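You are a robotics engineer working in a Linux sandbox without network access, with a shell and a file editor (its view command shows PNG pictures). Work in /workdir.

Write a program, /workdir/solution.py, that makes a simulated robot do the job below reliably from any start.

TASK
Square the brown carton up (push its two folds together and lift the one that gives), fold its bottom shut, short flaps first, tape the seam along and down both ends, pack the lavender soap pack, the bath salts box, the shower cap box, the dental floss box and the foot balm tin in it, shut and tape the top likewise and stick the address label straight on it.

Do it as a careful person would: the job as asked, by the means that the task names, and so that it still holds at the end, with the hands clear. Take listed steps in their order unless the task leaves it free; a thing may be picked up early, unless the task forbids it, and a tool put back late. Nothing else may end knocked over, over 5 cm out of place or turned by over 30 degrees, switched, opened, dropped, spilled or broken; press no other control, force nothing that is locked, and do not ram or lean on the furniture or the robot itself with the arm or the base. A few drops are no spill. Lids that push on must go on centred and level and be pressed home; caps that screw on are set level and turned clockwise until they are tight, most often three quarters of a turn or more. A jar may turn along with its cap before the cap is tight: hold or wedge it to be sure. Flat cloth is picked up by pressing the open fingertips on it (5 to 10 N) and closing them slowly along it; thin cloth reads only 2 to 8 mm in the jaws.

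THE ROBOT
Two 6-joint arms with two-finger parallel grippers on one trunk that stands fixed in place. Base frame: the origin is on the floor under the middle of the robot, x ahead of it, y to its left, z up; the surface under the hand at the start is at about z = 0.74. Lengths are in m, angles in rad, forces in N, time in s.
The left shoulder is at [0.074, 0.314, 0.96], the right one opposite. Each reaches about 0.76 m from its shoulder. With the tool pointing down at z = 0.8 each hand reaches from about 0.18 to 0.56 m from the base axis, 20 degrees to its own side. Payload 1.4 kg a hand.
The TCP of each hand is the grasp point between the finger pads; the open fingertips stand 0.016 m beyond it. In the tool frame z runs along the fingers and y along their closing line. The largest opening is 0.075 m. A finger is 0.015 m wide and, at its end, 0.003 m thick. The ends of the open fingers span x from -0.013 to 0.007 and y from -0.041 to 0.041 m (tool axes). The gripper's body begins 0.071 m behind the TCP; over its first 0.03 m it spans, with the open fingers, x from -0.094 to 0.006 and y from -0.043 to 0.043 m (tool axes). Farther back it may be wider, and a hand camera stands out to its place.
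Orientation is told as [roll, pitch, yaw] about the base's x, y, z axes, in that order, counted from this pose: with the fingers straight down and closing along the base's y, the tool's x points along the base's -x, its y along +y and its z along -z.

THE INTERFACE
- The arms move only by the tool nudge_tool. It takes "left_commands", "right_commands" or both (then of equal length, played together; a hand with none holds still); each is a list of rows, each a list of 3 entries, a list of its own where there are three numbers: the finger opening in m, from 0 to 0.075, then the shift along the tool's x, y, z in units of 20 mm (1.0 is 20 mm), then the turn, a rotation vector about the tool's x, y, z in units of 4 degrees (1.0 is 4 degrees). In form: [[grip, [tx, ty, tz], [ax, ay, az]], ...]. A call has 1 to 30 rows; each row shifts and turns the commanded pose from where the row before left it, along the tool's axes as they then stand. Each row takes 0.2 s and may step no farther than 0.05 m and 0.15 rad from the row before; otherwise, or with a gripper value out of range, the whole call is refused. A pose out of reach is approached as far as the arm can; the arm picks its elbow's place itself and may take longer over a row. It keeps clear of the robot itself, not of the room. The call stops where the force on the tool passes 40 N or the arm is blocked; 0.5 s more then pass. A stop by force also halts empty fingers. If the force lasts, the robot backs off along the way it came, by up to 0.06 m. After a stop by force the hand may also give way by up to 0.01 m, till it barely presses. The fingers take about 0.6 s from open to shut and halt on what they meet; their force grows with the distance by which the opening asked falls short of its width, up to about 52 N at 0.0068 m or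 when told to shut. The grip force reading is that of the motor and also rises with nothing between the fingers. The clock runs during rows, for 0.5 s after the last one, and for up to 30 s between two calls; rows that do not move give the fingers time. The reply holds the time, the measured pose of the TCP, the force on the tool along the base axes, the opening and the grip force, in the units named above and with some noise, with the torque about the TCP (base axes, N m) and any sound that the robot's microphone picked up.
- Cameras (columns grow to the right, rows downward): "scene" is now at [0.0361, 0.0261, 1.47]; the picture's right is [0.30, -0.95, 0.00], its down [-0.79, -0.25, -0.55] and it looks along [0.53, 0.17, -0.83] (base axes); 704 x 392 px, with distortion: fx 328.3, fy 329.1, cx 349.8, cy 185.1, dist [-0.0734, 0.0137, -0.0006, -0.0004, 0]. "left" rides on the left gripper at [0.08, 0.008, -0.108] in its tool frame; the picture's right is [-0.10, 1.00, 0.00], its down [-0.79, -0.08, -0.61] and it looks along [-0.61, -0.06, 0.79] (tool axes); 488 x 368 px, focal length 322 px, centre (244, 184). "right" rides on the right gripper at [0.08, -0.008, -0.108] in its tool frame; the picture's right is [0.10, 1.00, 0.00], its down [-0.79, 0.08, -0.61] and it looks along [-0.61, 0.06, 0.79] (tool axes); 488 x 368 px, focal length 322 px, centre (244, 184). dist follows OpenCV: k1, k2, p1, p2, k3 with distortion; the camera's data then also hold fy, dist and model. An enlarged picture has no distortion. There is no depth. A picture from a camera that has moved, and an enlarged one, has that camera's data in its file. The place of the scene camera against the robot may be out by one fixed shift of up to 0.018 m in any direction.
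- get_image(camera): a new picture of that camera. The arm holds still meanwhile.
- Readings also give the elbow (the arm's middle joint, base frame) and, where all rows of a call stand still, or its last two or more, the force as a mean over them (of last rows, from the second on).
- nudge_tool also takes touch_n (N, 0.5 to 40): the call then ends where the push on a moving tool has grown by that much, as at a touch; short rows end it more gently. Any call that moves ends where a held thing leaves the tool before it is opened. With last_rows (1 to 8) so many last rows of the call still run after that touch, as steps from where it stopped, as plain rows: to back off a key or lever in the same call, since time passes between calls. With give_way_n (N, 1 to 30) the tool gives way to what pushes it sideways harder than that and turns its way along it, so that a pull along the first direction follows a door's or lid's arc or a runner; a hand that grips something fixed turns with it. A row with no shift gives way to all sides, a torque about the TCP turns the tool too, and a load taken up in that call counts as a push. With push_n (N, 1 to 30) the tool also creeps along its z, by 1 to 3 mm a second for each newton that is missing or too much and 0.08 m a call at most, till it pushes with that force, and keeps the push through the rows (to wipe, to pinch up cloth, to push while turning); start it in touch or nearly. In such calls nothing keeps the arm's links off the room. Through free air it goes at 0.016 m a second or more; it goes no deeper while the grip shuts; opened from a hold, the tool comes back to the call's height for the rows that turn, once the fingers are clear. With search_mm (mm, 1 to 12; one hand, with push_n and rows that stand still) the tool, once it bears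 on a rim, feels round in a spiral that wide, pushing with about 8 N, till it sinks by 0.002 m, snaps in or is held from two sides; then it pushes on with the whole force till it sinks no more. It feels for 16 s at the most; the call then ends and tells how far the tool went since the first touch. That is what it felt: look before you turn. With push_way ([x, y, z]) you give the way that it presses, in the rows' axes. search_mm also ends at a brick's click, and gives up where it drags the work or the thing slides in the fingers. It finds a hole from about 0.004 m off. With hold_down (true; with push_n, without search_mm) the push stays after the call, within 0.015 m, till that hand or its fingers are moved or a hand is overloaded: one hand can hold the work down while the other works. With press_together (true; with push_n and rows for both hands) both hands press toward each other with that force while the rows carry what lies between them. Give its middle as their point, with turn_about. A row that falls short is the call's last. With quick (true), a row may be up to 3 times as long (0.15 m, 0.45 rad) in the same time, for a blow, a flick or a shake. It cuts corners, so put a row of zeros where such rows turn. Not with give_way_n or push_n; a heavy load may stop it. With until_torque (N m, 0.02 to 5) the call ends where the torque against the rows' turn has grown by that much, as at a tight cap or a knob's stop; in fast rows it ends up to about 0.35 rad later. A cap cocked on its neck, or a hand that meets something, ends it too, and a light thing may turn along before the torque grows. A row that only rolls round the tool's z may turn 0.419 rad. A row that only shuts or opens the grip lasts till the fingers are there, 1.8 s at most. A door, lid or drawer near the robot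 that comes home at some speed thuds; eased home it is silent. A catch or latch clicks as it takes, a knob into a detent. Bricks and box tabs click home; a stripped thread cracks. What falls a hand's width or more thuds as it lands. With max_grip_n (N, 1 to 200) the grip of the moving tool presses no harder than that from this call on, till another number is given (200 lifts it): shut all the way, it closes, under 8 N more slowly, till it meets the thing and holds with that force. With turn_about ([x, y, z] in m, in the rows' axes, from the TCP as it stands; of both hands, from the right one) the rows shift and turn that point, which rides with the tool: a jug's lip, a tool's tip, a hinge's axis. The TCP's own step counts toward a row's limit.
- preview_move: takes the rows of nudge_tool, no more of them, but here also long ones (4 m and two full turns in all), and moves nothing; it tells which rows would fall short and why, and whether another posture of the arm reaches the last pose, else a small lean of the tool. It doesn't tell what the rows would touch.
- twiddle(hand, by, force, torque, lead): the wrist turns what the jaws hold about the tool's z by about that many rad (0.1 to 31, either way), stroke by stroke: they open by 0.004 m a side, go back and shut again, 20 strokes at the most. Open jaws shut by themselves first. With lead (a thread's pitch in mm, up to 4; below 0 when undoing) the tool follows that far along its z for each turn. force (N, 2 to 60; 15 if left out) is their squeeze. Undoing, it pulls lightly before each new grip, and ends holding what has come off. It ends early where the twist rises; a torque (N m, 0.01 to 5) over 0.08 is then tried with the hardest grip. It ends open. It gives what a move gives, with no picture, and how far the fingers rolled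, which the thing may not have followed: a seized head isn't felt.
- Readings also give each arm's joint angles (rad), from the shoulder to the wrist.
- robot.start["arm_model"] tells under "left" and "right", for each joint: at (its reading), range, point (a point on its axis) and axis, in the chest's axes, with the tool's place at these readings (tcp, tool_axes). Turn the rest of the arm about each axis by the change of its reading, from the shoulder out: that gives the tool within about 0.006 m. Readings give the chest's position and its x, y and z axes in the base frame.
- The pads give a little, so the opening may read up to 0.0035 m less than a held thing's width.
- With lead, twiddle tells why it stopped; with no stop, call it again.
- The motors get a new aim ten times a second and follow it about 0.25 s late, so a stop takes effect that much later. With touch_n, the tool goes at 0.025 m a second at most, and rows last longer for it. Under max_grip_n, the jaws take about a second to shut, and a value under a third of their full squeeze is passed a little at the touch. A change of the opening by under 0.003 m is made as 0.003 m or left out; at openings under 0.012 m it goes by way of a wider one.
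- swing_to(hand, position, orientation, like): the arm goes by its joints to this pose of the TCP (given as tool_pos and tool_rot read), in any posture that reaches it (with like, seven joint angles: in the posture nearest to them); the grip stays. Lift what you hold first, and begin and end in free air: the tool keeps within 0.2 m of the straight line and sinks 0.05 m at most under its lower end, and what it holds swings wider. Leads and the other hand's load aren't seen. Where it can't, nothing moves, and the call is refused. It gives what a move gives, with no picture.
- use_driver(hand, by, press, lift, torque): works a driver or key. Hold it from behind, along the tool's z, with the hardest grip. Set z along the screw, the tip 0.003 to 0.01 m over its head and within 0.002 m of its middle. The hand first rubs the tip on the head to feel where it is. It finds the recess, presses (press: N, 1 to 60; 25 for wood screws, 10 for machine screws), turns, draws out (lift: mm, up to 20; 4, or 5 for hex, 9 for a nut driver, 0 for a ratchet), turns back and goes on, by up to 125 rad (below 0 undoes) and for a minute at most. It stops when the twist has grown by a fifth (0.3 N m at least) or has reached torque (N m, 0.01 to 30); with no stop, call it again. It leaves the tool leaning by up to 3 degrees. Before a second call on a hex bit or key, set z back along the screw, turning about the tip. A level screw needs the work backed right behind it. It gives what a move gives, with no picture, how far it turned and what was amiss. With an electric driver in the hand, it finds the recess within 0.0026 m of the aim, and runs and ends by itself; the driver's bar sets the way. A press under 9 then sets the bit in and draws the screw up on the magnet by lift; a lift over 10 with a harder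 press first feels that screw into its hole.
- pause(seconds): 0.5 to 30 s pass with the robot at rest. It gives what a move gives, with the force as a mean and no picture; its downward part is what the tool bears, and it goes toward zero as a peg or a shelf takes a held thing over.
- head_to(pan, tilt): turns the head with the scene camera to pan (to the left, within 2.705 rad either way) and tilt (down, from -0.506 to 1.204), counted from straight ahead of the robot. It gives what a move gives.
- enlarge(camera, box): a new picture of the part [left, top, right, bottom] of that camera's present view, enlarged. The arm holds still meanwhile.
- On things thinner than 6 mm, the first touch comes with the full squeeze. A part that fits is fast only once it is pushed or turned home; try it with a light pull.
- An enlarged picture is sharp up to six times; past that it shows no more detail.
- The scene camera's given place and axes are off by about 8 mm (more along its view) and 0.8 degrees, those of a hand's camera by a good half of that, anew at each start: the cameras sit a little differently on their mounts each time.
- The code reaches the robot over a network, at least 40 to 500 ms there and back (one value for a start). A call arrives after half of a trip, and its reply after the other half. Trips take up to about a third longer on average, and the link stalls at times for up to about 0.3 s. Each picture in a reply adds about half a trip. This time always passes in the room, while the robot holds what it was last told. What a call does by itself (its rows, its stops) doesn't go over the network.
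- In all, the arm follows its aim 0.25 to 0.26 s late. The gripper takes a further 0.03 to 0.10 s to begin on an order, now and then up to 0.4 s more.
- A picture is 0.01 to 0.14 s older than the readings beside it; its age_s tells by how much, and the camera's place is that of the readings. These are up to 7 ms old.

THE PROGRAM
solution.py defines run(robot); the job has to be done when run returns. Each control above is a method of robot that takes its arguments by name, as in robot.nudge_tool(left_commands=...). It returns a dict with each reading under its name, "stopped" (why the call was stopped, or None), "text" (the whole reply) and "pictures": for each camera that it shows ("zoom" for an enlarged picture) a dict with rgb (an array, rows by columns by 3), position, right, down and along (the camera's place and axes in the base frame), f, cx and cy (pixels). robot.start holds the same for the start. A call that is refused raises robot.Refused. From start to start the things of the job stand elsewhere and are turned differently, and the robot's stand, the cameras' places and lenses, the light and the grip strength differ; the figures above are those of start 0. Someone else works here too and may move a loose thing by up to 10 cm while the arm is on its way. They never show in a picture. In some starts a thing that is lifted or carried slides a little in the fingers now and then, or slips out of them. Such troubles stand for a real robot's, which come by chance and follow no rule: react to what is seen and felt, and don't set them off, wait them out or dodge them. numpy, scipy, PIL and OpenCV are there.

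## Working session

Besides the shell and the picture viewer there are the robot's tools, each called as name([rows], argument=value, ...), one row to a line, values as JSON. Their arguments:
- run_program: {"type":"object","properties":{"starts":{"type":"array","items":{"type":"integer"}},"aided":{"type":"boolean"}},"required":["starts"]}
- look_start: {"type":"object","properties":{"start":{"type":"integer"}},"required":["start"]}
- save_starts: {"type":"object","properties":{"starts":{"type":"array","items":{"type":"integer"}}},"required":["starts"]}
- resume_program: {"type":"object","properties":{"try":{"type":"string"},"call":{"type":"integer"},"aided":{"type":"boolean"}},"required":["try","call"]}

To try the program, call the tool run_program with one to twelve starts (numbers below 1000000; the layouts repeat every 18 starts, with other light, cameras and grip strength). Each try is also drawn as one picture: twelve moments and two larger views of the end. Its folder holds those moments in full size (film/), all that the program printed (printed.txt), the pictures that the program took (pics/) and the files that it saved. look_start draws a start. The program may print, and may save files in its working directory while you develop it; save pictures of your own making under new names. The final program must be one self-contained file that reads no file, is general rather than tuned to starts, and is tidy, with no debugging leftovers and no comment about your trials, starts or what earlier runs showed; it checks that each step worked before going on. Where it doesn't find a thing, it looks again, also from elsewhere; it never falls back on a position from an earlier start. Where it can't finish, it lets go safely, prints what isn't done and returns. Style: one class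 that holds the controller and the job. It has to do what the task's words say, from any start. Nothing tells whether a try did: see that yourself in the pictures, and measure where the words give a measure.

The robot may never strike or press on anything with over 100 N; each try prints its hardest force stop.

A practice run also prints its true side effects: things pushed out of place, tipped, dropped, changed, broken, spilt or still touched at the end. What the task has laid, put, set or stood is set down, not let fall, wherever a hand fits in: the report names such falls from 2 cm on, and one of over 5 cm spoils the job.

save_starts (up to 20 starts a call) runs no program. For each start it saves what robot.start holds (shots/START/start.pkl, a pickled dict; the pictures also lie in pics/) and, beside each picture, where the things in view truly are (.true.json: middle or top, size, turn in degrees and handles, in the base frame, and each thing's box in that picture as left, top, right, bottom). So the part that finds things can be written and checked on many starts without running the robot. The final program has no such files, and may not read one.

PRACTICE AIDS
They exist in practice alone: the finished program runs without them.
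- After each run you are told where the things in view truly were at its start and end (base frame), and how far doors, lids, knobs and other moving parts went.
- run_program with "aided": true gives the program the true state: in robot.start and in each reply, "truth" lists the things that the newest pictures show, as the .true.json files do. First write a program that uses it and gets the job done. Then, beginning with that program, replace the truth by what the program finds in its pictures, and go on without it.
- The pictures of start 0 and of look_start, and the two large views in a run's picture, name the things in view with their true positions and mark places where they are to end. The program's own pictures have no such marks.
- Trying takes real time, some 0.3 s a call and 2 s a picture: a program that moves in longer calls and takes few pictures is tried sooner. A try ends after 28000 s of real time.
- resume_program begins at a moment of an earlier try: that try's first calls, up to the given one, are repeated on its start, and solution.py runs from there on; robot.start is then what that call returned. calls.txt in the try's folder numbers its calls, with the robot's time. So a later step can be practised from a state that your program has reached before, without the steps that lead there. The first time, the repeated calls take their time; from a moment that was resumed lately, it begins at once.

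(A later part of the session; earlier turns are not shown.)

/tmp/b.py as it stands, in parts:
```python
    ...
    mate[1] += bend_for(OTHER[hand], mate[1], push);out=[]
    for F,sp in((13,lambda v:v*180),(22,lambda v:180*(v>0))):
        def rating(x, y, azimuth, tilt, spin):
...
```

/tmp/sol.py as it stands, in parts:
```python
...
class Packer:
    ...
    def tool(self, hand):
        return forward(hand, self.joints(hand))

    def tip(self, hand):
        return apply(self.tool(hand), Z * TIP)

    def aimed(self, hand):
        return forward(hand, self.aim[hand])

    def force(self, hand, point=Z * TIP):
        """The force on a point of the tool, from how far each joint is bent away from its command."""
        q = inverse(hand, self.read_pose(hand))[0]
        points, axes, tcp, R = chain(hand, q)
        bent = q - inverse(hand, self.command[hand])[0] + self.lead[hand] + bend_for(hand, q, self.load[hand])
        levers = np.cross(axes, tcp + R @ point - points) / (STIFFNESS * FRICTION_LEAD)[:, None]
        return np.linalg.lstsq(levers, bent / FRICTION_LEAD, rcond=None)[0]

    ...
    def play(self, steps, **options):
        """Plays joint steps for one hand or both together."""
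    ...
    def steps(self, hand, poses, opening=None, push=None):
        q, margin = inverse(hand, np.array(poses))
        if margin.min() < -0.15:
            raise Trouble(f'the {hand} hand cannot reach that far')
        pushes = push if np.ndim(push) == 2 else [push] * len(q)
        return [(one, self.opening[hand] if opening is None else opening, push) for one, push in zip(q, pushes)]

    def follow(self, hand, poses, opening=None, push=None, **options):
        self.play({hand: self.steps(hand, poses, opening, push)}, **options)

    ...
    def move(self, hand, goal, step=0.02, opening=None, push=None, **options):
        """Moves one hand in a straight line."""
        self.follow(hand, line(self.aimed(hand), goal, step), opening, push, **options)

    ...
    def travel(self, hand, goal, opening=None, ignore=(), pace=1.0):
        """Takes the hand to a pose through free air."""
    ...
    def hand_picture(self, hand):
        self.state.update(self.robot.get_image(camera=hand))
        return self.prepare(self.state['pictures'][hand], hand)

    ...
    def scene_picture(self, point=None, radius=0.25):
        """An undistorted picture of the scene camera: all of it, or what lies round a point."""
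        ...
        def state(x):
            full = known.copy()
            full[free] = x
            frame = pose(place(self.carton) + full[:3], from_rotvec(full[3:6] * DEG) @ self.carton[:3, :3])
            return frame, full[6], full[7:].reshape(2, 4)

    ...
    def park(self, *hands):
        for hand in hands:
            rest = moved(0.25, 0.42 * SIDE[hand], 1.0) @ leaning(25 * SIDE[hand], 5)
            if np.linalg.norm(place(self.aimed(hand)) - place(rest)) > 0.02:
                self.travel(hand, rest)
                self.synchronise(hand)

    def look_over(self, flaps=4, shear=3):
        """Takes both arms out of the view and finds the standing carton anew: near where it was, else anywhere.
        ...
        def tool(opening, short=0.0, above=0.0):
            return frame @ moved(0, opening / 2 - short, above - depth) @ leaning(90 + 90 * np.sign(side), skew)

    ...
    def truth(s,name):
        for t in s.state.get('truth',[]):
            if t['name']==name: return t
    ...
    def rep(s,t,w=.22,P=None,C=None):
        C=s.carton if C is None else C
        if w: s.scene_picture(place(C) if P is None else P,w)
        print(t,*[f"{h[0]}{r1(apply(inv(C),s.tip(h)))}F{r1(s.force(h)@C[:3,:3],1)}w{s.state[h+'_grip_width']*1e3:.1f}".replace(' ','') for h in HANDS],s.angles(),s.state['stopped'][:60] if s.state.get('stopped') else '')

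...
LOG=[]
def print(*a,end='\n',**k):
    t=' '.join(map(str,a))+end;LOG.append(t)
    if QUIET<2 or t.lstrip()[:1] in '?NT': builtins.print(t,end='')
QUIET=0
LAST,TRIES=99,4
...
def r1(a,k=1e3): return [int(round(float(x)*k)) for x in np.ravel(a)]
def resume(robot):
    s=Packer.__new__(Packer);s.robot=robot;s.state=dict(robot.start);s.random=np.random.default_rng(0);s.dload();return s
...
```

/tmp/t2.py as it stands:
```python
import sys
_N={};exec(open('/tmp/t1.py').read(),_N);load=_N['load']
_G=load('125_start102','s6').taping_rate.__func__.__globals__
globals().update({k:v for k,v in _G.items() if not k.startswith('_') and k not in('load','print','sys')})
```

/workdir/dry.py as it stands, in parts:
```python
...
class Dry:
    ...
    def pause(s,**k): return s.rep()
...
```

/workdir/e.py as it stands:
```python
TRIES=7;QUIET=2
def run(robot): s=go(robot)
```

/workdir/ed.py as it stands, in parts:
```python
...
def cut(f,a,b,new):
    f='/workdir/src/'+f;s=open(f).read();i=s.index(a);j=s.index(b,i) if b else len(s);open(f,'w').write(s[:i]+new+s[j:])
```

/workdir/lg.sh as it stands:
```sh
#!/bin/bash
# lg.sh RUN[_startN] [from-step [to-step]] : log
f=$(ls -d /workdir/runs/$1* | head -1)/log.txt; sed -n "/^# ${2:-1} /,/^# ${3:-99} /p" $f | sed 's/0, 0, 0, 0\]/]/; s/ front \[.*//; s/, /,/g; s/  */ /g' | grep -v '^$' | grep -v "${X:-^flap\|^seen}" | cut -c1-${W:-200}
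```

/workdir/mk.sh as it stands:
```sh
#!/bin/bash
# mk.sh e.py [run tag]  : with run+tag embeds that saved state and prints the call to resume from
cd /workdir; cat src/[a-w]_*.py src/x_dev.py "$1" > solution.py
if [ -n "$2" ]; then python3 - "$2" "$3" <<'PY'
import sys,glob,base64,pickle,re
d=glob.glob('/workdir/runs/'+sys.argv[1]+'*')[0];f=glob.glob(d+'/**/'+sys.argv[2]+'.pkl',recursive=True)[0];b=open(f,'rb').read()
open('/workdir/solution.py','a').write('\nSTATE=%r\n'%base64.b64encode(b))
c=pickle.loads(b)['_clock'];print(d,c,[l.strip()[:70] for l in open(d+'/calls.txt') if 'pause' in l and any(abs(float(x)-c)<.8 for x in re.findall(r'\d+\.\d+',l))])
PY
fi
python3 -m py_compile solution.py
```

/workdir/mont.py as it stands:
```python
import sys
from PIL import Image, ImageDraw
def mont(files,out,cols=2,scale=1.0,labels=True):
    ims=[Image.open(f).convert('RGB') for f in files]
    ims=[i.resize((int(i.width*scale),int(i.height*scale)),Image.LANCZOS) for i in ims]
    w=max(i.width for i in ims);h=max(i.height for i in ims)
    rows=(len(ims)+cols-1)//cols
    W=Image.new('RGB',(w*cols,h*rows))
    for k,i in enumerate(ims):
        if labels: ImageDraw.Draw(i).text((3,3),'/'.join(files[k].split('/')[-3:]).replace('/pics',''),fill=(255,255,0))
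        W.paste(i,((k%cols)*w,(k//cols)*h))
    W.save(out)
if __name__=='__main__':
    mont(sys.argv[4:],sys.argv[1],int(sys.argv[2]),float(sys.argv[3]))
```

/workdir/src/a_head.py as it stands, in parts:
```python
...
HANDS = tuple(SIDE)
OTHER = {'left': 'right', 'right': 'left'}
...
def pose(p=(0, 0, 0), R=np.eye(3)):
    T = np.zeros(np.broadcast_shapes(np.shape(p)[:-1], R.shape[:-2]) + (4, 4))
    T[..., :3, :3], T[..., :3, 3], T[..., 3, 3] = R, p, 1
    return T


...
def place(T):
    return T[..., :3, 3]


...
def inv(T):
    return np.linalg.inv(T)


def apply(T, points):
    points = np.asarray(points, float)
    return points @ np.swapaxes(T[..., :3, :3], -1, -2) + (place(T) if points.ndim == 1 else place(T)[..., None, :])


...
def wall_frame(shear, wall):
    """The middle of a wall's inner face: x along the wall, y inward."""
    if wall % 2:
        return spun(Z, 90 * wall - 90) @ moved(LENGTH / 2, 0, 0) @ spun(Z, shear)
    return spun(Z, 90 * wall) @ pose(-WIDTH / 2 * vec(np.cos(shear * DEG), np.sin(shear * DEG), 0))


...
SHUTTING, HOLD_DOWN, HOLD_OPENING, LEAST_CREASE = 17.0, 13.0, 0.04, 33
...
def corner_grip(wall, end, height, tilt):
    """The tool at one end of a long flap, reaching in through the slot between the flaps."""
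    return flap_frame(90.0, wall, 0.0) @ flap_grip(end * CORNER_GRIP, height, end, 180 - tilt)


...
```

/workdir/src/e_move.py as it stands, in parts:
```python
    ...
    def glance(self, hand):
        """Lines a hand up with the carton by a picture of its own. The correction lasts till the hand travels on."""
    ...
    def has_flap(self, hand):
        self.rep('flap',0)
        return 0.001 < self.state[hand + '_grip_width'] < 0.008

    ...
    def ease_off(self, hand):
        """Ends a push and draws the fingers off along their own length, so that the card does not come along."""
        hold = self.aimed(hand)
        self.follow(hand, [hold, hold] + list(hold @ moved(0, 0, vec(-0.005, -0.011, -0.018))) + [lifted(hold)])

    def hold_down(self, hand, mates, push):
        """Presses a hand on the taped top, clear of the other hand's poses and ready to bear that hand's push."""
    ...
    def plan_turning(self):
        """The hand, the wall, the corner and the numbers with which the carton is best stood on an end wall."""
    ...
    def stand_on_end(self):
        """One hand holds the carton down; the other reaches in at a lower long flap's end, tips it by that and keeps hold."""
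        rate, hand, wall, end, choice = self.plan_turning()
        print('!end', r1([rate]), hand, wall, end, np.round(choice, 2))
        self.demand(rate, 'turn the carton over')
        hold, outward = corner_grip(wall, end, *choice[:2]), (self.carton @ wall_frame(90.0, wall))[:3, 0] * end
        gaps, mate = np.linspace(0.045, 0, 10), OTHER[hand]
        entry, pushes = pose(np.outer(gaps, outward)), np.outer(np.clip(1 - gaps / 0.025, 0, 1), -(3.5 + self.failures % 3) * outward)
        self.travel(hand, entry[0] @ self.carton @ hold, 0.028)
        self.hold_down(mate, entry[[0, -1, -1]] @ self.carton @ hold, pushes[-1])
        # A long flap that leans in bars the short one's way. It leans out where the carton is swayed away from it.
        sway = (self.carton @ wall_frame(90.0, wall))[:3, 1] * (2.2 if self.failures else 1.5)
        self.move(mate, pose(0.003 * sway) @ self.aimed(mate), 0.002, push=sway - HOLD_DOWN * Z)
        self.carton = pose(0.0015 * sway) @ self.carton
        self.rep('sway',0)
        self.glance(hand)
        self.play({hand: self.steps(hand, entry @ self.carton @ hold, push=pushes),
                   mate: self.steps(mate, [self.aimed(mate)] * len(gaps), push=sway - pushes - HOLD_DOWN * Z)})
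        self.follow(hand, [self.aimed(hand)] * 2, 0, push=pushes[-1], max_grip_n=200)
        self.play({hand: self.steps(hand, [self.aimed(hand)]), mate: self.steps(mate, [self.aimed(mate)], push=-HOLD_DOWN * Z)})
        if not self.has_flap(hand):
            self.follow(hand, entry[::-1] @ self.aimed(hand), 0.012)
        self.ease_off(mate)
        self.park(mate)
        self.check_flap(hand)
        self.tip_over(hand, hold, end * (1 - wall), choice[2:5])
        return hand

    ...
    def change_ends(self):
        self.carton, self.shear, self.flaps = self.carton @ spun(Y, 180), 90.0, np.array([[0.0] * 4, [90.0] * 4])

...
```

```bash
cd /workdir && sed -i 's/for F,sp in((13,lambda v:v\*180),(22,lambda v:180\*(v>0))):/for F,sp in((13,lambda v:180*(v>0)),(17,lambda v:v*180),(20,lambda v:v*180)):/' /tmp/b.py; (python3 /tmp/b.py 125_start101 125_start90 125_start104 125_start91 125_start94 120_start69 120_start71 120_start67 > /tmp/b1.txt 2>&1 & python3 /tmp/b.py 125_start103 125_start97 125_start98 125_start105 125_start107 120_start72 120_start74 120_start81 > /tmp/b2.txt 2>&1; wait); cat /tmp/b1.txt /tmp/b2.txt | cut -c1-170;  sed -n '/def clearance/,/def rate/p' src/b_motion.py
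```

```text
125_start101 6 [ 0.44 -0.21] -35 0 [-18  46 -73  50  99] -4 [-60  51 -70  44 127] -13 [ 35  55 -54  53 139]
125_start90 5 [ 0.47 -0.08] -34 10 [  50   55  -42   46 -154] 8 [ 36  47 -39  37 112] 7 [-74  15  -2  16 -72]
125_start104 2 [ 0.44 -0.2 ] -34 5 [ 60  55 -39  55 -26] 4 [ 61  55 -51  55 147] -7 [ 28  52 -53  55  19]
125_start91 5 [ 0.43 -0.21] -35 5 [-32  55 -74  45 162] 4 [ 63  55 -47  55 137] -7 [ -2  48 -58  54  30]
125_start94 4 [ 0.46 -0.13] -29 10 [  46   54  -52   51 -134] 10 [ 52  55 -46  51  14] 7 [ 80  53 -48  55 -13]
120_start69 6 [ 0.5  -0.06] -35 9 [  3 -35 -56  47 -79] 10 [-48 -29 -52  39  56] 9 [-80 -24 -61  35  55]
120_start71 6 [ 0.4  -0.26] -47 -8 [-48  54 -67  46  72] -14 [-53  55 -54  41 124] -18 [-10  55 -54  55   0]
120_start67 4 [ 0.44 -0.21] -35 3 [-31  55 -73  44 145] -6 [ 64  52 -37  55 -18] -15 [ 36  45 -52  55 -10]
125_start103 6 [ 0.42 -0.2 ] -35 9 [-23  55 -75  46 123] 10 [ 49  53 -55  55 140] -5 [ 17  45 -55  55  47]
125_start97 6 [ 0.46 -0.09] -31 11 [-17  54 -77  47 104] 10 [ 73  53 -28  32 125] 10 [ 48  50 -50  41 127]
125_start98 6 [ 0.48 -0.12] -26 10 [ 35  55 -60  53 -52] 9 [ 48  47 -47  40 133] 6 [ 79  49 -51  55 -16]
125_start105 1 [ 0.49 -0.05] -29 10 [ 68 -55 -35  45 -72] 11 [-37 -45 -71  45  43] 10 [-42 -27 -61  35  83]
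125_start107 6 [ 0.44 -0.11] -27 11 [  34   55  -43   35 -180] 11 [ 54  52 -40  30 141] 10 [ 42  55 -49  41  17]
120_start72 6 [ 0.48 -0.11] -34 10 [ 55  54 -38  50 -39] 6 [  4  55 -53  41 138] -2 [-76   8 -36  20 -52]
120_start74 6 [ 0.46 -0.01] -22 12 [ 18  52  34  29 -58] 11 [ 21  55 -57  35  36] 11 [ 34  54 -54  31 130]
120_start81 6 [ 0.44 -0.2 ] -51 -11 [-26  55 -57  48 121] -13 [-52  52 -48  44 119] -20 [-80  51 -50  34 128]
    def clearance(self, hand, q, ignore=(), opening=None, other=True, more=(), held=None):
        """Least distance of the arm at joint angles (..., 6) from the room, from more blocks and from the other arm."""
        shape = self.opening[hand] if opening is None else opening, self.held[hand] if held is None else held
        centres, radii = arm_balls(hand, q, *shape)
        centres, least = centres.astype(np.float32), np.full(centres.shape[:-2], 1.0)
        if 'tips' in ignore:
            centres, radii = np.delete(centres, FINGERTIPS, -2), np.delete(radii, FINGERTIPS)
        for name, blocks in {**self.room, 'more': more}.items():
            first = 4 if name == 'robot' else 0
            for obstacle in () if name in ignore else blocks:
                least = np.minimum(least, (block_distance(obstacle, centres[..., first:, :]) - radii[first:]).min(-1))
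        guards = apply(forward(hand, q - self.errors[hand][:6]), GUARDS[:, :3])
        for obstacle in GUARDED:
            least = np.minimum(least, (block_distance(obstacle, guards) - GUARDS[:, 3]).min(-1))
        least = np.minimum(least, ball_gap(centres[..., 16:, :], radii[16:], centres[..., :10, :], radii[:10]) + 0.01)
        if other is not False:
            mate = OTHER[hand]
            other = self.aim[mate] if other is True else other
            truly = ball_gap(centres, radii, *arm_balls(mate, other, self.opening[mate], self.held[mate]))
            as_read = ball_gap(*arm_balls(hand, q - self.errors[hand][:6], shape[0]),
                               *arm_balls(mate, other - self.errors[mate][:6], self.opening[mate]))
            least = np.minimum(least, np.minimum(truly, as_read + 0.002) - 0.01)
        return least

    def rate(self, hand, ways, ignore=('tips',), push=None, **options):
```

```bash
cd /workdir && cat > e_t.py <<'E'
TRIES=4;QUIET=2;LAST=7
def run(robot):
    s=resume(robot);s.failures=0;s.dfirst=7;s.change_ends();s.look_over(2,0);c0=np.array(s.truth('brown carton')['centre'])
    def show(tag,pic=True):
        if pic: s.scene_picture(place(s.carton),.24)
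        T={t['name'][13:].split()[0]:t['now'] for t in s.state['truth'] if 'now' in t and 'top' in t['name']};c=s.truth('brown carton')
        print('T',tag,T,r1((c['centre']-c0)@s.carton[:3,:3])[:2] if c else '',c and c['yaw'],*[f"{h[0]}{r1(apply(inv(s.carton),s.tip(h)))}F{r1(s.force(h)@s.carton[:3,:3],1)}".replace(' ','') for h in HANDS])
    show('start')
    rate,hand,wall,end,choice=s.plan_turning();mate=OTHER[hand]
    hold, outward = corner_grip(wall, end, *choice[:2]), (s.carton @ wall_frame(90.0, wall))[:3, 0] * end
    s.travel(hand, pose(.045*outward) @ s.carton @ hold, 0.028)
    s.hold_down(mate, pose(np.outer([.045,0,0],outward)) @ s.carton @ hold, -3.5*outward);show('held');print('T',[l for l in LOG if '!hold' in l])
    base=s.aimed(mate)
    s.glance(hand)
    def go(gap,f,g,wait=0):
        s.play({hand: s.steps(hand, [pose(gap*outward) @ s.carton @ hold]*2, push=-f*outward),mate: s.steps(mate, [base]*2, push=g*outward - HOLD_DOWN * Z)})
        if wait: s.state.update(s.robot.pause(seconds=wait))
        show(f'gap {gap} f {f} {g}',False)
    for gap,f in((.035,0),(.025,0),(.02,.7),(.015,1.4),(.01,2.1)): go(gap,f,f)
    go(.01,2.1,2.1,5);go(.01,2.1,2.1,10)
    for gap,f in((.005,2.8),(0,3.5)): go(gap,f,f)
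    go(0,3.5,3.5,5);go(0,3.5,3.5,10)
    for f in(4.5,5.5,6.5): go(0,f,f)
E
./mk.sh e_t.py 125_start101 s7
```

```text
/workdir/runs/125_start101 891.9 ['380 891.9 s pause']
```

resume_program(try="125_start101", call=380, aided=true)

```text
start 101: the program ran to its end; ended at 974 s after 28 calls; force stops 0; side effects: pc carton right top is still touched; pc carton front bottom is still touched; picture: runs/128_start101/film.png
truly, at the start (base frame, m): brown carton middle [0.37, -0.054, 0.742], turned -74.0 degrees; lavender soap pack middle [0.371, 0.216, 0.754], turned 108.0 degrees; brown carton inside top [0.328, -0.066, 0.818], turned -74.0 degrees; bath salts box middle [0.341, 0.342, 0.759], turned -155.0 degrees; shower cap box middle [0.45, 0.168, 0.751], turned 82.0 degrees; dental floss box middle [0.227, 0.081, 0.75], turned -163.0 degrees; foot balm tin middle [0.236, 0.22, 0.752], turned 171.0 degrees; address label middle [0.625, -0.309, 0.815], turned -89.0 degrees; brown carton front bottom flap middle [0.285, -0.079, 0.742], turned to 0.0 degrees (shut 90.0, open 0.0); brown carton back bottom flap middle [0.327, -0.223, 0.751], turned to 0.0 degrees (shut 90.0, open 0.0); brown carton left bottom flap middle [0.279, -0.044, 0.748], turned to 0.0 degrees (shut 90.0, open 0.0); brown carton back wall middle [0.412, -0.198, 0.751], turned to 178.0 degrees (shut 90.0, open 0.0); brown carton left wall middle [0.361, -0.02, 0.748], turned to 2.0 degrees (shut 90.0, open 0.0); brown carton front top flap middle [0.456, -0.029, 0.742], turned to 0.0 degrees (shut 90.0, open 0.0); brown carton back top flap middle [0.497, -0.174, 0.751], turned to 0.0 degrees (shut 90.0, open 0.0); brown carton left top flap middle [0.442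, 0.003, 0.748], turned to 0.0 degrees (shut 90.0, open 0.0)
truly, at the end (base frame, m): brown carton middle [0.483, -0.158, 0.866], turned 144.0 degrees; lavender soap pack middle [0.371, 0.216, 0.754], turned 108.0 degrees; brown carton inside top [0.438, -0.22, 0.911], turned 144.0 degrees; bath salts box middle [0.341, 0.342, 0.759], turned -155.0 degrees; shower cap box middle [0.45, 0.168, 0.751], turned 82.0 degrees; dental floss box middle [0.227, 0.081, 0.75], turned -163.0 degrees; foot balm tin middle [0.236, 0.22, 0.752], turned 171.0 degrees; address label middle [0.625, -0.309, 0.815], turned -89.0 degrees; brown carton front bottom flap middle [0.461, -0.189, 0.917], turned to 90.3 degrees (shut 90.0, open 0.0); brown carton right top flap middle [0.361, -0.166, 0.787], turned to 32.4 degrees (shut 90.0, open 0.0); brown carton left bottom flap middle [0.496, -0.261, 0.913], turned to 90.0 degrees (shut 90.0, open 0.0); brown carton front top flap middle [0.483, -0.158, 0.778], turned to -0.8 degrees (shut 90.0, open 0.0); brown carton back bottom flap middle [0.411, -0.248, 0.917], turned to 90.1 degrees (shut 90.0, open 0.0); brown carton right wall middle [0.345, -0.153, 0.866], turned to 87.6 degrees (shut 90.0, open 0.0); brown carton left wall middle [0.526, -0.284, 0.866], turned to 87.6 degrees (shut 90.0, open 0.0); brown carton back wall middle [0.388, -0.279, 0.866], turned to 92.4 degrees (shut 90.0, open 0.0)
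truly, parts that move: brown carton front bottom flap turns from 90 (shut) to 0 (open) degrees: 0 at the start, -12.4 to 90.3 on the way, 90.3 at the end; brown carton back bottom flap turns from 90 (shut) to 0 (open) degrees: 0 at the start, -81.6 to 90.3 on the way, 90.1 at the end; brown carton left bottom flap turns from 90 (shut) to 0 (open) degrees: 0 at the start, 0 to 147.5 on the way, 90 at the end; brown carton back wall turns from 90 (shut) to 0 (open) degrees: 178 at the start, 45 to 178 on the way, 92.4 at the end; brown carton left wall turns from 90 (shut) to 0 (open) degrees: 2 at the start, 2 to 135 on the way, 87.6 at the end; brown carton front top flap turns from 90 (shut) to 0 (open) degrees: 0 at the start, -0.8 to 4.6 on the way, -0.8 at the end; brown carton back top flap turns from 90 (shut) to 0 (open) degrees: 0 at the start, -0.4 to 1.5 on the way, 1.3 at the end; brown carton left top flap turns from 90 (shut) to 0 (open) degrees: 0 at the start, -0.3 to 0 on the way, -0.3 at the end
T start {'back': 1.3} [0, 0] 144.0 l[-523,-407,-130]F[0,0,2] r[-40,280,-134]F[0,0,0]
T held {'right': 0.7, 'front': -0.1} [0, 0] 144.0 l[28,-53,-62]F[1,0,-12] r[-134,-75,94]F[0,0,1]
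T ['!hold [  0.03   0.05 -47.14  50.15 130.74] [10]\n']
T gap 0.035 f 0 0 {'right': 0.7, 'front': -0.1} [0, 0] 144.0 l[27,-52,-62]F[0,0,-12] r[-124,-74,97]F[0,1,0]
T gap 0.025 f 0 0 {'right': 2.2, 'front': -0.1} [0, 0] 144.0 l[27,-52,-62]F[0,0,-12] r[-116,-77,96]F[-1,1,0]
T gap 0.02 f 0.7 0.7 {'right': 5.8, 'front': -0.2} [0, 0] 144.0 l[27,-52,-61]F[1,0,-12] r[-113,-76,97]F[-2,0,-1]
T gap 0.015 f 1.4 1.4 {'right': 10.4, 'front': -0.4} [1, 1] 144.0 l[27,-52,-61]F[2,0,-12] r[-109,-78,97]F[-4,0,-1]
T gap 0.01 f 2.1 2.1 {'right': 14.0, 'front': -0.6} [1, 1] 144.0 l[27,-51,-61]F[2,0,-12] r[-105,-78,99]F[-5,0,0]
T gap 0.01 f 2.1 2.1 {'right': 14.3, 'front': -0.6} [1, 1] 144.0 l[27,-51,-61]F[2,0,-12] r[-105,-78,99]F[-5,0,0]
T gap 0.01 f 2.1 2.1 {'right': 14.6, 'front': -0.6} [1, 1] 144.0 l[27,-51,-61]F[2,0,-12] r[-105,-77,99]F[-5,0,0]
T gap 0.005 f 2.8 2.8 {'right': 20.0, 'front': -0.6} [1, 1] 144.0 l[27,-51,-61]F[3,0,-12] r[-99,-77,101]F[-4,-1,0]
T gap 0 f 3.5 3.5 {'right': 26.2, 'front': -0.6} [1, 1] 144.0 l[27,-51,-61]F[4,0,-12] r[-93,-76,101]F[-5,0,0]
T gap 0 f 3.5 3.5 {'right': 26.6, 'front': -0.6} [1, 1] 144.0 l[27,-51,-61]F[4,0,-12] r[-93,-76,101]F[-5,0,1]
T gap 0 f 3.5 3.5 {'right': 27.2, 'front': -0.6} [1, 1] 144.0 l[27,-51,-61]F[4,0,-12] r[-92,-75,101]F[-4,0,1]
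T gap 0 f 4.5 4.5 {'right': 27.8, 'front': -0.6} [1, 1] 144.0 l[26,-51,-61]F[5,1,-12] r[-92,-74,102]F[-4,0,1]
T gap 0 f 5.5 5.5 {'right': 30.2, 'front': -0.7} [1, 1] 144.0 l[26,-50,-61]F[6,1,-12] r[-89,-73,102]F[-4,-1,2]
T gap 0 f 6.5 6.5 {'right': 32.4, 'front': -0.8} [1, 1] 144.0 l[26,-50,-61]F[7,1,-12] r[-87,-72,102]F[-3,-1,3]
```

```bash
cd /workdir && cat > e_t.py <<'E'
TRIES=4;QUIET=2;LAST=7
def run(robot):
    s=resume(robot);s.failures=0;s.dfirst=7;s.change_ends();s.look_over(2,0);c0=np.array(s.truth('brown carton')['centre'])
    def show(tag,pic=True):
        if pic: s.scene_picture(place(s.carton),.24)
        T={t['name'][13:].split()[0]:t['now'] for t in s.state['truth'] if 'now' in t and 'top' in t['name']};c=s.truth('brown carton')
        print('T',tag,T,r1((c['centre']-c0)@s.carton[:3,:3])[:2] if c else '',c and c['yaw'],*[f"{h[0]}{r1(apply(inv(s.carton),s.tip(h)))}F{r1(s.force(h)@s.carton[:3,:3],1)}".replace(' ','') for h in HANDS])
    rate,hand,wall,end,choice=s.plan_turning();mate=OTHER[hand]
    hold, outward = corner_grip(wall, end, *choice[:2]), (s.carton @ wall_frame(90.0, wall))[:3, 0] * end
    gaps=np.linspace(0.045, 0, 10)
    entry, pushes = pose(np.outer(gaps, outward)), np.outer(np.clip(1 - gaps / 0.025, 0, 1), -3.5 * outward)
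    s.travel(hand, entry[0] @ s.carton @ hold, 0.028)
    s.hold_down(mate, entry[[0, -1, -1]] @ s.carton @ hold, pushes[-1]);show('held');print('T',[l for l in LOG if '!hold' in l])
    sway = (s.carton @ wall_frame(90.0, wall))[:3, 1] * 1.5
    s.move(mate, pose(0.003 * sway) @ s.aimed(mate), 0.002, push=sway - HOLD_DOWN * Z)
    s.carton = pose(0.0015 * sway) @ s.carton
    s.glance(hand);show('sway',0)
    s.play({hand: s.steps(hand, entry @ s.carton @ hold, push=pushes),
                   mate: s.steps(mate, [s.aimed(mate)] * len(gaps), push=sway - pushes - HOLD_DOWN * Z)});show('in',0);s.hand_picture(hand)
    s.follow(hand, [s.aimed(hand)] * 2, 0, push=pushes[-1], max_grip_n=200);show('shut %g'%s.state[hand+'_grip_width'],0)
E
./mk.sh e_t.py 125_start101 s7
```

```text
/workdir/runs/125_start101 891.9 ['380 891.9 s pause']
```

resume_program(try="125_start101", call=380, aided=true)

```text
start 101: the program ran to its end; ended at 928 s after 13 calls; force stops 0; side effects: pc carton front bottom is still touched; pc carton front top is still touched; picture: runs/129_start101/film.png
truly, at the start (base frame, m): brown carton middle [0.37, -0.054, 0.742], turned -74.0 degrees; lavender soap pack middle [0.371, 0.216, 0.754], turned 108.0 degrees; brown carton inside top [0.328, -0.066, 0.818], turned -74.0 degrees; bath salts box middle [0.341, 0.342, 0.759], turned -155.0 degrees; shower cap box middle [0.45, 0.168, 0.751], turned 82.0 degrees; dental floss box middle [0.227, 0.081, 0.75], turned -163.0 degrees; foot balm tin middle [0.236, 0.22, 0.752], turned 171.0 degrees; address label middle [0.625, -0.309, 0.815], turned -89.0 degrees; brown carton front bottom flap middle [0.285, -0.079, 0.742], turned to 0.0 degrees (shut 90.0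, open 0.0); brown carton back bottom flap middle [0.327, -0.223, 0.751], turned to 0.0 degrees (shut 90.0, open 0.0); brown carton left bottom flap middle [0.279, -0.044, 0.748], turned to 0.0 degrees (shut 90.0, open 0.0); brown carton back wall middle [0.412, -0.198, 0.751], turned to 178.0 degrees (shut 90.0, open 0.0); brown carton left wall middle [0.361, -0.02, 0.748], turned to 2.0 degrees (shut 90.0, open 0.0); brown carton front top flap middle [0.456, -0.029, 0.742], turned to 0.0 degrees (shut 90.0, open 0.0); brown carton back top flap middle [0.497, -0.174, 0.751], turned to 0.0 degrees (shut 90.0, open 0.0); brown carton left top flap middle [0.442, 0.003, 0.748], turned to 0.0 degrees (shut 90.0, open 0.0)
truly, at the end (base frame, m): brown carton middle [0.491, -0.177, 0.866], turned 139.0 degrees; lavender soap pack middle [0.371, 0.216, 0.754], turned 108.0 degrees; brown carton inside top [0.441, -0.236, 0.911], turned 139.0 degrees; bath salts box middle [0.341, 0.342, 0.759], turned -155.0 degrees; shower cap box middle [0.45, 0.168, 0.751], turned 82.0 degrees; dental floss box middle [0.227, 0.081, 0.75], turned -163.0 degrees; foot balm tin middle [0.236, 0.22, 0.752], turned 171.0 degrees; address label middle [0.625, -0.309, 0.815], turned -89.0 degrees; brown carton front bottom flap middle [0.466, -0.206, 0.917], turned to 90.3 degrees (shut 90.0, open 0.0); brown carton right top flap middle [0.355, -0.162, 0.782], turned to 1.3 degrees (shut 90.0, open 0.0); brown carton left bottom flap middle [0.496, -0.281, 0.913], turned to 90.0 degrees (shut 90.0, open 0.0); brown carton back bottom flap middle [0.412, -0.261, 0.917], turned to 90.2 degrees (shut 90.0, open 0.0); brown carton right wall middle [0.354, -0.161, 0.866], turned to 87.6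 degrees (shut 90.0, open 0.0); brown carton front top flap middle [0.492, -0.176, 0.778], turned to -2.4 degrees (shut 90.0, open 0.0); brown carton left wall middle [0.524, -0.307, 0.866], turned to 87.6 degrees (shut 90.0, open 0.0); brown carton back wall middle [0.387, -0.29, 0.866], turned to 92.4 degrees (shut 90.0, open 0.0)
truly, parts that move: brown carton front bottom flap turns from 90 (shut) to 0 (open) degrees: 0 at the start, 0 to 90.3 on the way, 90.3 at the end; brown carton back bottom flap turns from 90 (shut) to 0 (open) degrees: 0 at the start, 0 to 90.2 on the way, 90.2 at the end; brown carton left bottom flap turns from 90 (shut) to 0 (open) degrees: 0 at the start, 0 to 90 on the way, 90 at the end; brown carton back wall turns from 90 (shut) to 0 (open) degrees: 178 at the start, 92.4 to 178 on the way, 92.4 at the end; brown carton left wall turns from 90 (shut) to 0 (open) degrees: 2 at the start, 2 to 87.6 on the way, 87.6 at the end; brown carton front top flap turns from 90 (shut) to 0 (open) degrees: 0 at the start, -2.8 to 0 on the way, -2.4 at the end; brown carton back top flap turns from 90 (shut) to 0 (open) degrees: 0 at the start, 0 to 1.3 on the way, 1.3 at the end; brown carton left top flap turns from 90 (shut) to 0 (open) degrees: 0 at the start, 0 to 0 on the way, 0 at the end
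T held {'right': 0.7} [0, 0] 144.0 l[28,-52,-62]F[1,0,-12] r[-134,-75,95]F[0,0,1]
T ['!hold [  0.03   0.05 -47.1   50.13 130.78] [10]\n']
T sway {'right': 0.7, 'front': -1.8} [0, 2] 144.0 l[27,-52,-61]F[0,-2,-13] r[-136,-70,99]F[1,-1,1]
T in {'right': 2.4, 'front': -2.8} [17, 12] 140.0 l[28,-41,-62]F[5,1,-13] r[-97,-84,98]F[-6,-1,0]
T shut 0 {'right': 1.3, 'front': -2.4} [18, 12] 139.0 l[28,-41,-62]F[5,1,-13] r[-86,-78,94]F[-1,-1,1]
```

```bash
cd /workdir && ls runs/129_start101/pics | grep right.png; python3 mont.py v/a.png 2 1.4 $(ls runs/129_start101/pics/*right.png | tail -2)
```

```text
442_right.png
444_right.png
```

View /workdir/v/a.png

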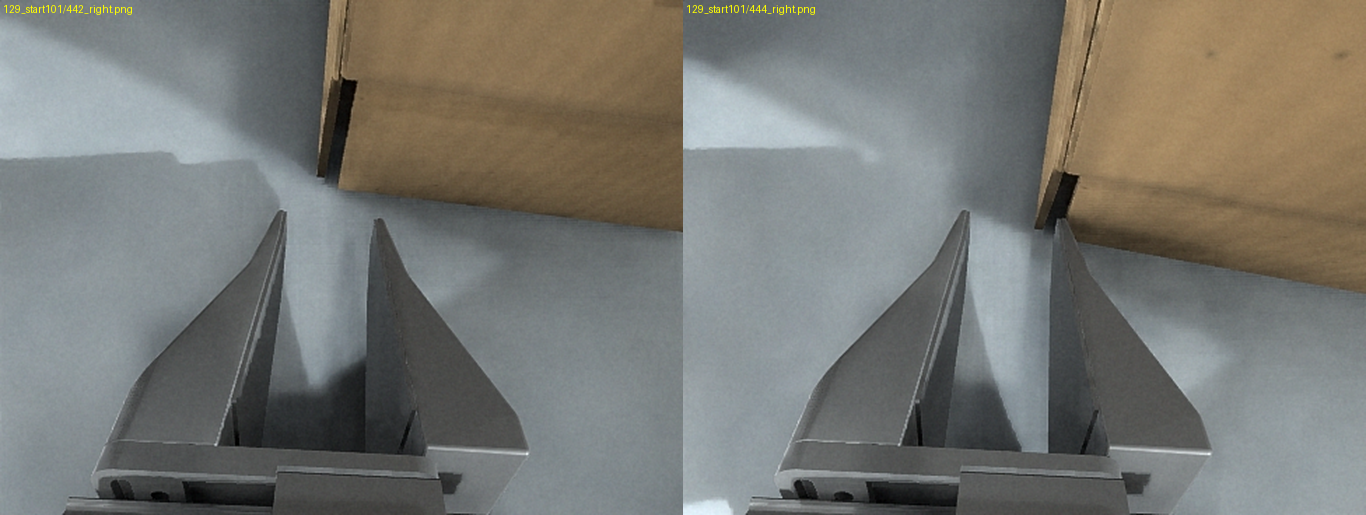

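```bash
cd /workdir && cat > /tmp/p.py <<'E'
from ed import *
cut('e_move.py','''        hold, outward = corner_grip(wall, end, *choice[:2]), (self''','''        self.ease_off(mate)
        self.park(mate)''','''        hold, mate = corner_grip(wall, end, *choice[:2]), OTHER[hand]
        outward, across = (self.carton @ wall_frame(90.0, wall))[:3, :2].T * end
        push, drift = -(3.5 + self.failures % 3) * outward, np.zeros(3)

        def entry(gaps):
            return pose(np.outer(gaps, outward) + drift) @ self.carton @ hold

        self.travel(hand, entry(0.045)[0], 0.046)
        self.hold_down(mate, entry([0.045, 0, 0]), push)
        self.glance(hand)
        # The inner finger bends the short flap out of its way, and is steered so as not to slide off it.
        for gaps in np.split(np.linspace(0.044, 0, 15), 5) + [np.zeros(2)]:
            pushes = np.outer(np.clip(1 - gaps / 0.025, 0, 1), push)
            self.play({hand: self.steps(hand, entry(gaps), push=pushes),
                       mate: self.steps(mate, [self.aimed(mate)] * len(gaps), push=-pushes - HOLD_DOWN * Z)})
            drift += 0.6 * across * (across @ place(self.carton @ hold - self.tool(hand)))
            self.rep('in',0)
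        self.follow(hand, [self.aimed(hand)] * 2, 0, push=push, max_grip_n=200)
        self.play({hand: self.steps(hand, [self.carton @ hold]), mate: self.steps(mate, [self.aimed(mate)], push=-HOLD_DOWN * Z)})
        if not self.has_flap(hand):
            self.follow(hand, entry(np.linspace(0, 0.045, 8)), 0.012)
''')
E
cat ed.py; PYTHONPATH=. python3 /tmp/p.py; sed -n '/def stand_on_end/,/return hand/p' src/e_move.py | tail -12; cat > e_t.py <<'E'
TRIES=2;QUIET=2;LAST=7
def run(robot): s=go(robot)
E
./mk.sh e_t.py 125_start101 s7
```

```text
def sub(f,a,b,n=1):
    f='/workdir/src/'+f;s=open(f).read();assert s.count(a)>=1,(f,a);open(f,'w').write(s.replace(a,b) if n==0 else s.replace(a,b,n))
def cut(f,a,b,new):
    f='/workdir/src/'+f;s=open(f).read();i=s.index(a);j=s.index(b,i) if b else len(s);open(f,'w').write(s[:i]+new+s[j:])
                       mate: self.steps(mate, [self.aimed(mate)] * len(gaps), push=-pushes - HOLD_DOWN * Z)})
            drift += 0.6 * across * (across @ place(self.carton @ hold - self.tool(hand)))
            self.rep('in',0)
        self.follow(hand, [self.aimed(hand)] * 2, 0, push=push, max_grip_n=200)
        self.play({hand: self.steps(hand, [self.carton @ hold]), mate: self.steps(mate, [self.aimed(mate)], push=-HOLD_DOWN * Z)})
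        if not self.has_flap(hand):
            self.follow(hand, entry(np.linspace(0, 0.045, 8)), 0.012)
        self.ease_off(mate)
        self.park(mate)
        self.check_flap(hand)
        self.tip_over(hand, hold, end * (1 - wall), choice[2:5])
        return hand
/workdir/runs/125_start101 891.9 ['380 891.9 s pause']
```

resume_program(try="125_start101", call=380, aided=true)

```text
start 101: the program ran to its end; ended at 990 s after 37 calls; force stops 0; side effects: none; picture: runs/130_start101/film.png
truly, at the start (base frame, m): brown carton middle [0.37, -0.054, 0.742], turned -74.0 degrees; lavender soap pack middle [0.371, 0.216, 0.754], turned 108.0 degrees; brown carton inside top [0.328, -0.066, 0.818], turned -74.0 degrees; bath salts box middle [0.341, 0.342, 0.759], turned -155.0 degrees; shower cap box middle [0.45, 0.168, 0.751], turned 82.0 degrees; dental floss box middle [0.227, 0.081, 0.75], turned -163.0 degrees; foot balm tin middle [0.236, 0.22, 0.752], turned 171.0 degrees; address label middle [0.625, -0.309, 0.815], turned -89.0 degrees; brown carton front bottom flap middle [0.285, -0.079, 0.742], turned to 0.0 degrees (shut 90.0, open 0.0); brown carton back bottom flap middle [0.327, -0.223, 0.751], turned to 0.0 degrees (shut 90.0, open 0.0); brown carton left bottom flap middle [0.279, -0.044, 0.748], turned to 0.0 degrees (shut 90.0, open 0.0); brown carton back wall middle [0.412, -0.198, 0.751], turned to 178.0 degrees (shut 90.0, open 0.0); brown carton left wall middle [0.361, -0.02, 0.748], turned to 2.0 degrees (shut 90.0, open 0.0); brown carton front top flap middle [0.456, -0.029, 0.742], turned to 0.0 degrees (shut 90.0, open 0.0); brown carton back top flap middle [0.497, -0.174, 0.751], turned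 to 0.0 degrees (shut 90.0, open 0.0); brown carton left top flap middle [0.442, 0.003, 0.748], turned to 0.0 degrees (shut 90.0, open 0.0)
truly, at the end (base frame, m): brown carton middle [0.373, -0.165, 0.792], turned -149.0 degrees; lavender soap pack middle [0.371, 0.216, 0.754], turned 108.0 degrees; brown carton inside top [0.333, -0.099, 0.748], turned -149.0 degrees; bath salts box middle [0.341, 0.342, 0.759], turned -155.0 degrees; shower cap box middle [0.45, 0.168, 0.751], turned 82.0 degrees; dental floss box middle [0.227, 0.081, 0.75], turned -163.0 degrees; foot balm tin middle [0.236, 0.22, 0.752], turned 171.0 degrees; address label middle [0.625, -0.309, 0.815], turned -89.0 degrees; brown carton right top flap middle [0.24, -0.155, 0.877], turned to 10.4 degrees (shut 90.0, open 0.0); brown carton front top flap middle [0.373, -0.166, 0.881], turned to -1.4 degrees (shut 90.0, open 0.0); brown carton right wall middle [0.235, -0.159, 0.792], turned to 87.6 degrees (shut 90.0, open 0.0); blue tape gun middle [0.389, -0.639, 0.769], turned -131.0 degrees; brown carton right bottom flap middle [0.266, -0.138, 0.746], turned to 89.9 degrees (shut 90.0, open 0.0); brown carton back top flap middle [0.288, -0.038, 0.881], turned to 1.4 degrees (shut 90.0, open 0.0); brown carton front bottom flap middle [0.353, -0.132, 0.742], turned to 90.2 degrees (shut 90.0, open 0.0); brown carton left top flap middle [0.425, -0.043, 0.877], turned to 1.3 degrees (shut 90.0, open 0.0)
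truly, parts that move: brown carton front bottom flap turns from 90 (shut) to 0 (open) degrees: 0 at the start, 0 to 90.3 on the way, 90.2 at the end; brown carton back bottom flap turns from 90 (shut) to 0 (open) degrees: 0 at the start, 0 to 90.2 on the way, 90.1 at the end; brown carton left bottom flap turns from 90 (shut) to 0 (open) degrees: 0 at the start, 0 to 0 on the way, 0 at the end; brown carton back wall turns from 90 (shut) to 0 (open) degrees: 178 at the start, 92.4 to 178 on the way, 92.4 at the end; brown carton left wall turns from 90 (shut) to 0 (open) degrees: 2 at the start, 2 to 87.6 on the way, 87.6 at the end; brown carton front top flap turns from 90 (shut) to 0 (open) degrees: 0 at the start, -1.9 to 0 on the way, -1.4 at the end; brown carton back top flap turns from 90 (shut) to 0 (open) degrees: 0 at the start, -1.4 to 1.9 on the way, 1.4 at the end; brown carton left top flap turns from 90 (shut) to 0 (open) degrees: 0 at the start, 0 to 1.3 on the way, 1.3 at the end
```

```bash
cd /workdir; W=170 X='^seen\|^!ripple\|^!survey' ./lg.sh 130_start101 7 8 | head -30
```

```text
# 7 turning the carton over t=893 cpu=0
!end [6] right 0 -1 [ 0.03 49.06 0.35 -0.25 -46.94 0.04 -0.59 -12.77 0.35 -0.01 -59.22]
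!hold [ 0.03 0.06 -47.74 51.76 134.32] [11]
!glance right [-3,3,-1] [] [14,73]
in l[27,-55,-61]F[1,1,-12]w38.8 r[-127,-75,95]F[0,0,0]w45.8 C[484,-158,866]y144t90 
in l[27,-55,-61]F[1,1,-12]w38.8 r[-117,-75,95]F[0,0,0]w45.8 C[484,-158,866]y144t90 
in l[27,-55,-61]F[2,1,-12]w38.8 r[-111,-78,96]F[-3,0,-1]w45.8 C[484,-158,866]y144t90 RTF=6.6 
in l[26,-55,-61]F[3,1,-12]w38.8 r[-104,-78,98]F[-5,0,-1]w45.8 C[484,-158,866]y144t90 RTF=14.4 
in l[26,-55,-61]F[5,1,-12]w38.8 r[-92,-74,102]F[-4,0,1]w45.8 C[484,-158,866]y144t90 RTF=26.6 
in l[26,-55,-61]F[5,1,-12]w38.8 r[-92,-76,101]F[-4,0,1]w45.8 C[484,-158,866]y144t90 RTF=27.1 
flap l[27,-55,-61]F[1,1,-12]w38.8 r[-92,-77,100]F[0,-1,1]w2.4 C[483,-159,866]y144t90 RTF=21.2 
flap l[-520,-408,-132]F[0,0,1]w39.5 r[-92,-76,99]F[0,-1,1]w2.4 C[483,-161,867]y143t90 RTF=20.8 
flap l[-145,3,681]F[1,0,0]w39.5 r[-89,-77,93]F[0,0,0]w2.4 C[421,-259,855]y131t91 RTF=20.4 
!upright [13] left 2 [ 0.02 -0.84 -5.9 0.34 -0.09 -65.5 ]
!glance left [0,0,0] [] [1,88]
flap l[-21,75,100]F[0,0,-1]w2.8 r[-90,-75,103]F[0,0,0]w2.4 C[421,-259,855]y133t91 RTF=20.4 
MOVED brown carton [-2,0,0,17,0] grip:807 leave_flap:1895 stand_upright:2107
!cmdgap [160,10,26] leave_flap 1896
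MOVED brown carton [-7,-13,-1,13,1] leave_flap:1896 stand_upright:2107 turn_over:2135
flap l[-19,78,99]F[1,0,-3]w2.8 r[-147,119,-141]F[0,0,0]w23.4 C[413,-272,854]y160t92 RTF=10.4 
flap l[-22,75,96]F[0,0,0]w2.8 r[-256,-231,197]F[0,0,0]w23.4 C[373,-165,794]y-149t90 RTF=10.4 
```

```bash
cd /workdir; W=210 X='^seen\|^!ripple\|^!survey\|^\[ ' ./lg.sh 125_start107 6 8 | head -64
```

```text
# 6 taping the bottom t=458 cpu=60
!here [93.482 96.853 0.048 89.575 22. 25.762 -0.074 22.746 -0.082 13.578 50.071 89.209] [-57]
!there [ 0.43 -0.116 152.714 94.022 73.835 0.049 62.911 35.417 38. -0.072 45.547 -0.03 -50.201 49.115 54.235] [1]
!drag 1 [3] left 0 [ 0.08 1. 63. ] [430,-116,153] [0]
!glance left [-7,-2,0] [-1,0,3,0] [20,61]
flap l[77,-42,84]F[1,1,0]w2.4 r[-295,204,137]F[0,0,3]w23.4 BBF=45.1 C[467,-76,868]y102t91 FBF=46.1 RBF=93.1 
!here [ 91.794 91.983 0.05 87.901 36.888 37.322 -0.065 26.103 -0.035 -57.107 27.732 77.626] [4]
!there [ 0.426 -0.124 152.101 87.123 77.123 0.047 82.213 36.88 37.724 -0.075 36.448 -0.03 -42.972 50.051 51.34 ] [2]
!canturn [6]
found gun r [418,-592,-131] [-3,-10,-1] 27
MOVED blue tape gun [-4,0,-3,0,-1] grip:802 take:2139 tape:2390
!glance left [-3,-1,-1] [0,0,-1,0] [10,76]
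shut l[75,1,51]F[0,1,17]w34.3 r[-196,397,-44]F[0,1,-1]w22.0 C[469,-37,866]y153t90 RBF=93 
!open [(18451,0),(10008,0)]
!taped [25,26,26,26,26,26,27,26,27,27,27,27,27,27,27,27,27,27,27,27,27]
!tail [25,24,24,24,25,21,9,9,9,9,9,9,9,9,8,9]
# 7 turning the carton over t=691 cpu=118
!end [6] right 0 -1 [ 0.03 49.06 0.35 -0.21 -61.53 -0. -0.58 -23.02 0.35 -0.12 -75.23]
?said right hand out of reach,approached as far as the arm can: row 30 (row 30: the arm would meet the robot's body travel:973 stand_on_end:2054 turn_over:2123
?said right hand out of reach,approached as far as the arm can: row 1 (row 1: the arm would meet the robot's body; travel:973 stand_on_end:2054 turn_over:2123
~ [1,-5,2,6,11,29]?desync right [3,-55,14,56,79,177]
!cmdgap [170,80,4] travel 973
?said right hand out of reach,approached as far as the arm can: row 11 (row 11: the arm would meet the robot's body travel:973 stand_on_end:2054 turn_over:2123
~ [-3,-3,1,4,-3,7]~~ [-3,-3,1,4,-3,7]!hold [ 0.01 0.05 -36.49 27.52 90.98] [12]
!cmdgap [96,355,4] travel 973
!cmdgap [91,427,4] press_on 1996
!cmdgap [81,397,4] press_on 1997
!cmdgap [80,400,4] stand_on_end 2058
sway l[9,-56,-55]F[1,-2,-12]w39.5 r[-130,-73,82]F[1,4,0]w28.0 C[467,-42,866]y153t90 RBF=93 
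!glance right [-5,5,1] [] [11,78]
MOVED brown carton [8,-13,-2,0,0] stand_on_end:2062 turn_over:2123
flap l[20,-54,-54]F[3,1,-10]w39.2 r[-91,-68,89]F[-2,4,1]w0.0 C[477,-54,866]y153t90 FTF=-3.2 RBF=93 RTF=6.3 
!cmdgap [78,396,7] stand_on_end 2067
MOVED brown carton [-4,-3,-3,1,-1] stand_on_end:2067 turn_over:2123
!cmdgap [93,333,7] ease_off 2002
!cmdgap [170,80,7] travel 973
flap l[-411,-391,-132]F[0,0,1]w39.9 r[-130,-68,86]F[1,5,1]w11.9 C[474,-55,866]y154t90 FTF=-9.9 
? step 7 the flap is not between the fingers turn_over:2123 stand_on_end:2070 check_flap:1887
!cmdgap [170,80,7] grip 802
!cmdgap [170,80,7] grip 802
!cmdgap [116,80,-24] let_go 2739
~ [-17,-2,0,4,-1,-6]?desync right [-83,-23,1,35,-5,-38]
!end [6] right 0 -1 [ 0.03 49. 0.36 -0.2 -65.41 0.05 -0.53 -2.4 0.33 -0.1 -59.51]
?said right hand out of reach,approached as far as the arm can: row 29 (row 29: the arm would meet the robot's body travel:973 stand_on_end:2054 turn_over:2123
?said right hand out of reach,approached as far as the arm can: row 1 (row 1: the arm would meet the robot's body; travel:973 stand_on_end:2054 turn_over:2123
~ [2,-4,-1,5,4,-6]~~ [2,-4,-1,5,4,-6]!hold [ -0.01 0.06 -40.51 29.8 56.93] [13]
MOVED brown carton [-3,-8,1,0,0] stand_on_end:2058 turn_over:2123
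sway l[-11,-52,-53]F[1,-2,-11]w39.5 r[-136,-85,71]F[-3,1,-3]w28.0 C[470,-63,864]y154t89 FTF=-17.6 
!glance right [1,-1,0] [] [8,62]
?said right hand out of reach,approached as far as the arm can: row 1 (row 1: the arm would meet the robot's body; stand_on_end:2062 turn_over:2123
?said right hand out of reach,approached as far as the arm can: row 1 (row 1: the arm would meet the robot's body; stand_on_end:2065 turn_over:2123
flap l[-8,-56,-53]F[1,0,-11]w39.5 r[-135,-86,70]F[-29,17,-18]w0.0 C[470,-63,864]y154t89 FTF=-17.8 
!cmdgap [39,380,4] stand_on_end 2067
?said right hand out of reach,approached as far as the arm can: row 2 (row 2: the arm would meet the robot's body; stand_on_end:2067 turn_over:2123
!cmdgap [99,250,4] ease_off 2002
MOVED brown carton [10,-9,2,-6,1] ease_off:2002 stand_on_end:2068 turn_over:2123
!cmdgap [187,80,4] travel 973
~ [-7,-5,23,-21,-13,-2]?desync left [-36,-63,206,-207,-93,-12]
!cmdgap [186,80,4] travel 973
flap l[-418,-406,-132]F[0,0,1]w39.9 r[-133,-85,71]F[-1,1,-3]w11.9 C[480,-72,866]y148t90 FTF=-10.4 
? step 7 the flap is not between the fingers turn_over:2123 stand_on_end:2070 check_flap:1887
!cmdgap [186,80,4] grip 802
!cmdgap [186,80,4] grip 802
!cmdgap [133,80,-29] let_go 2739
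```

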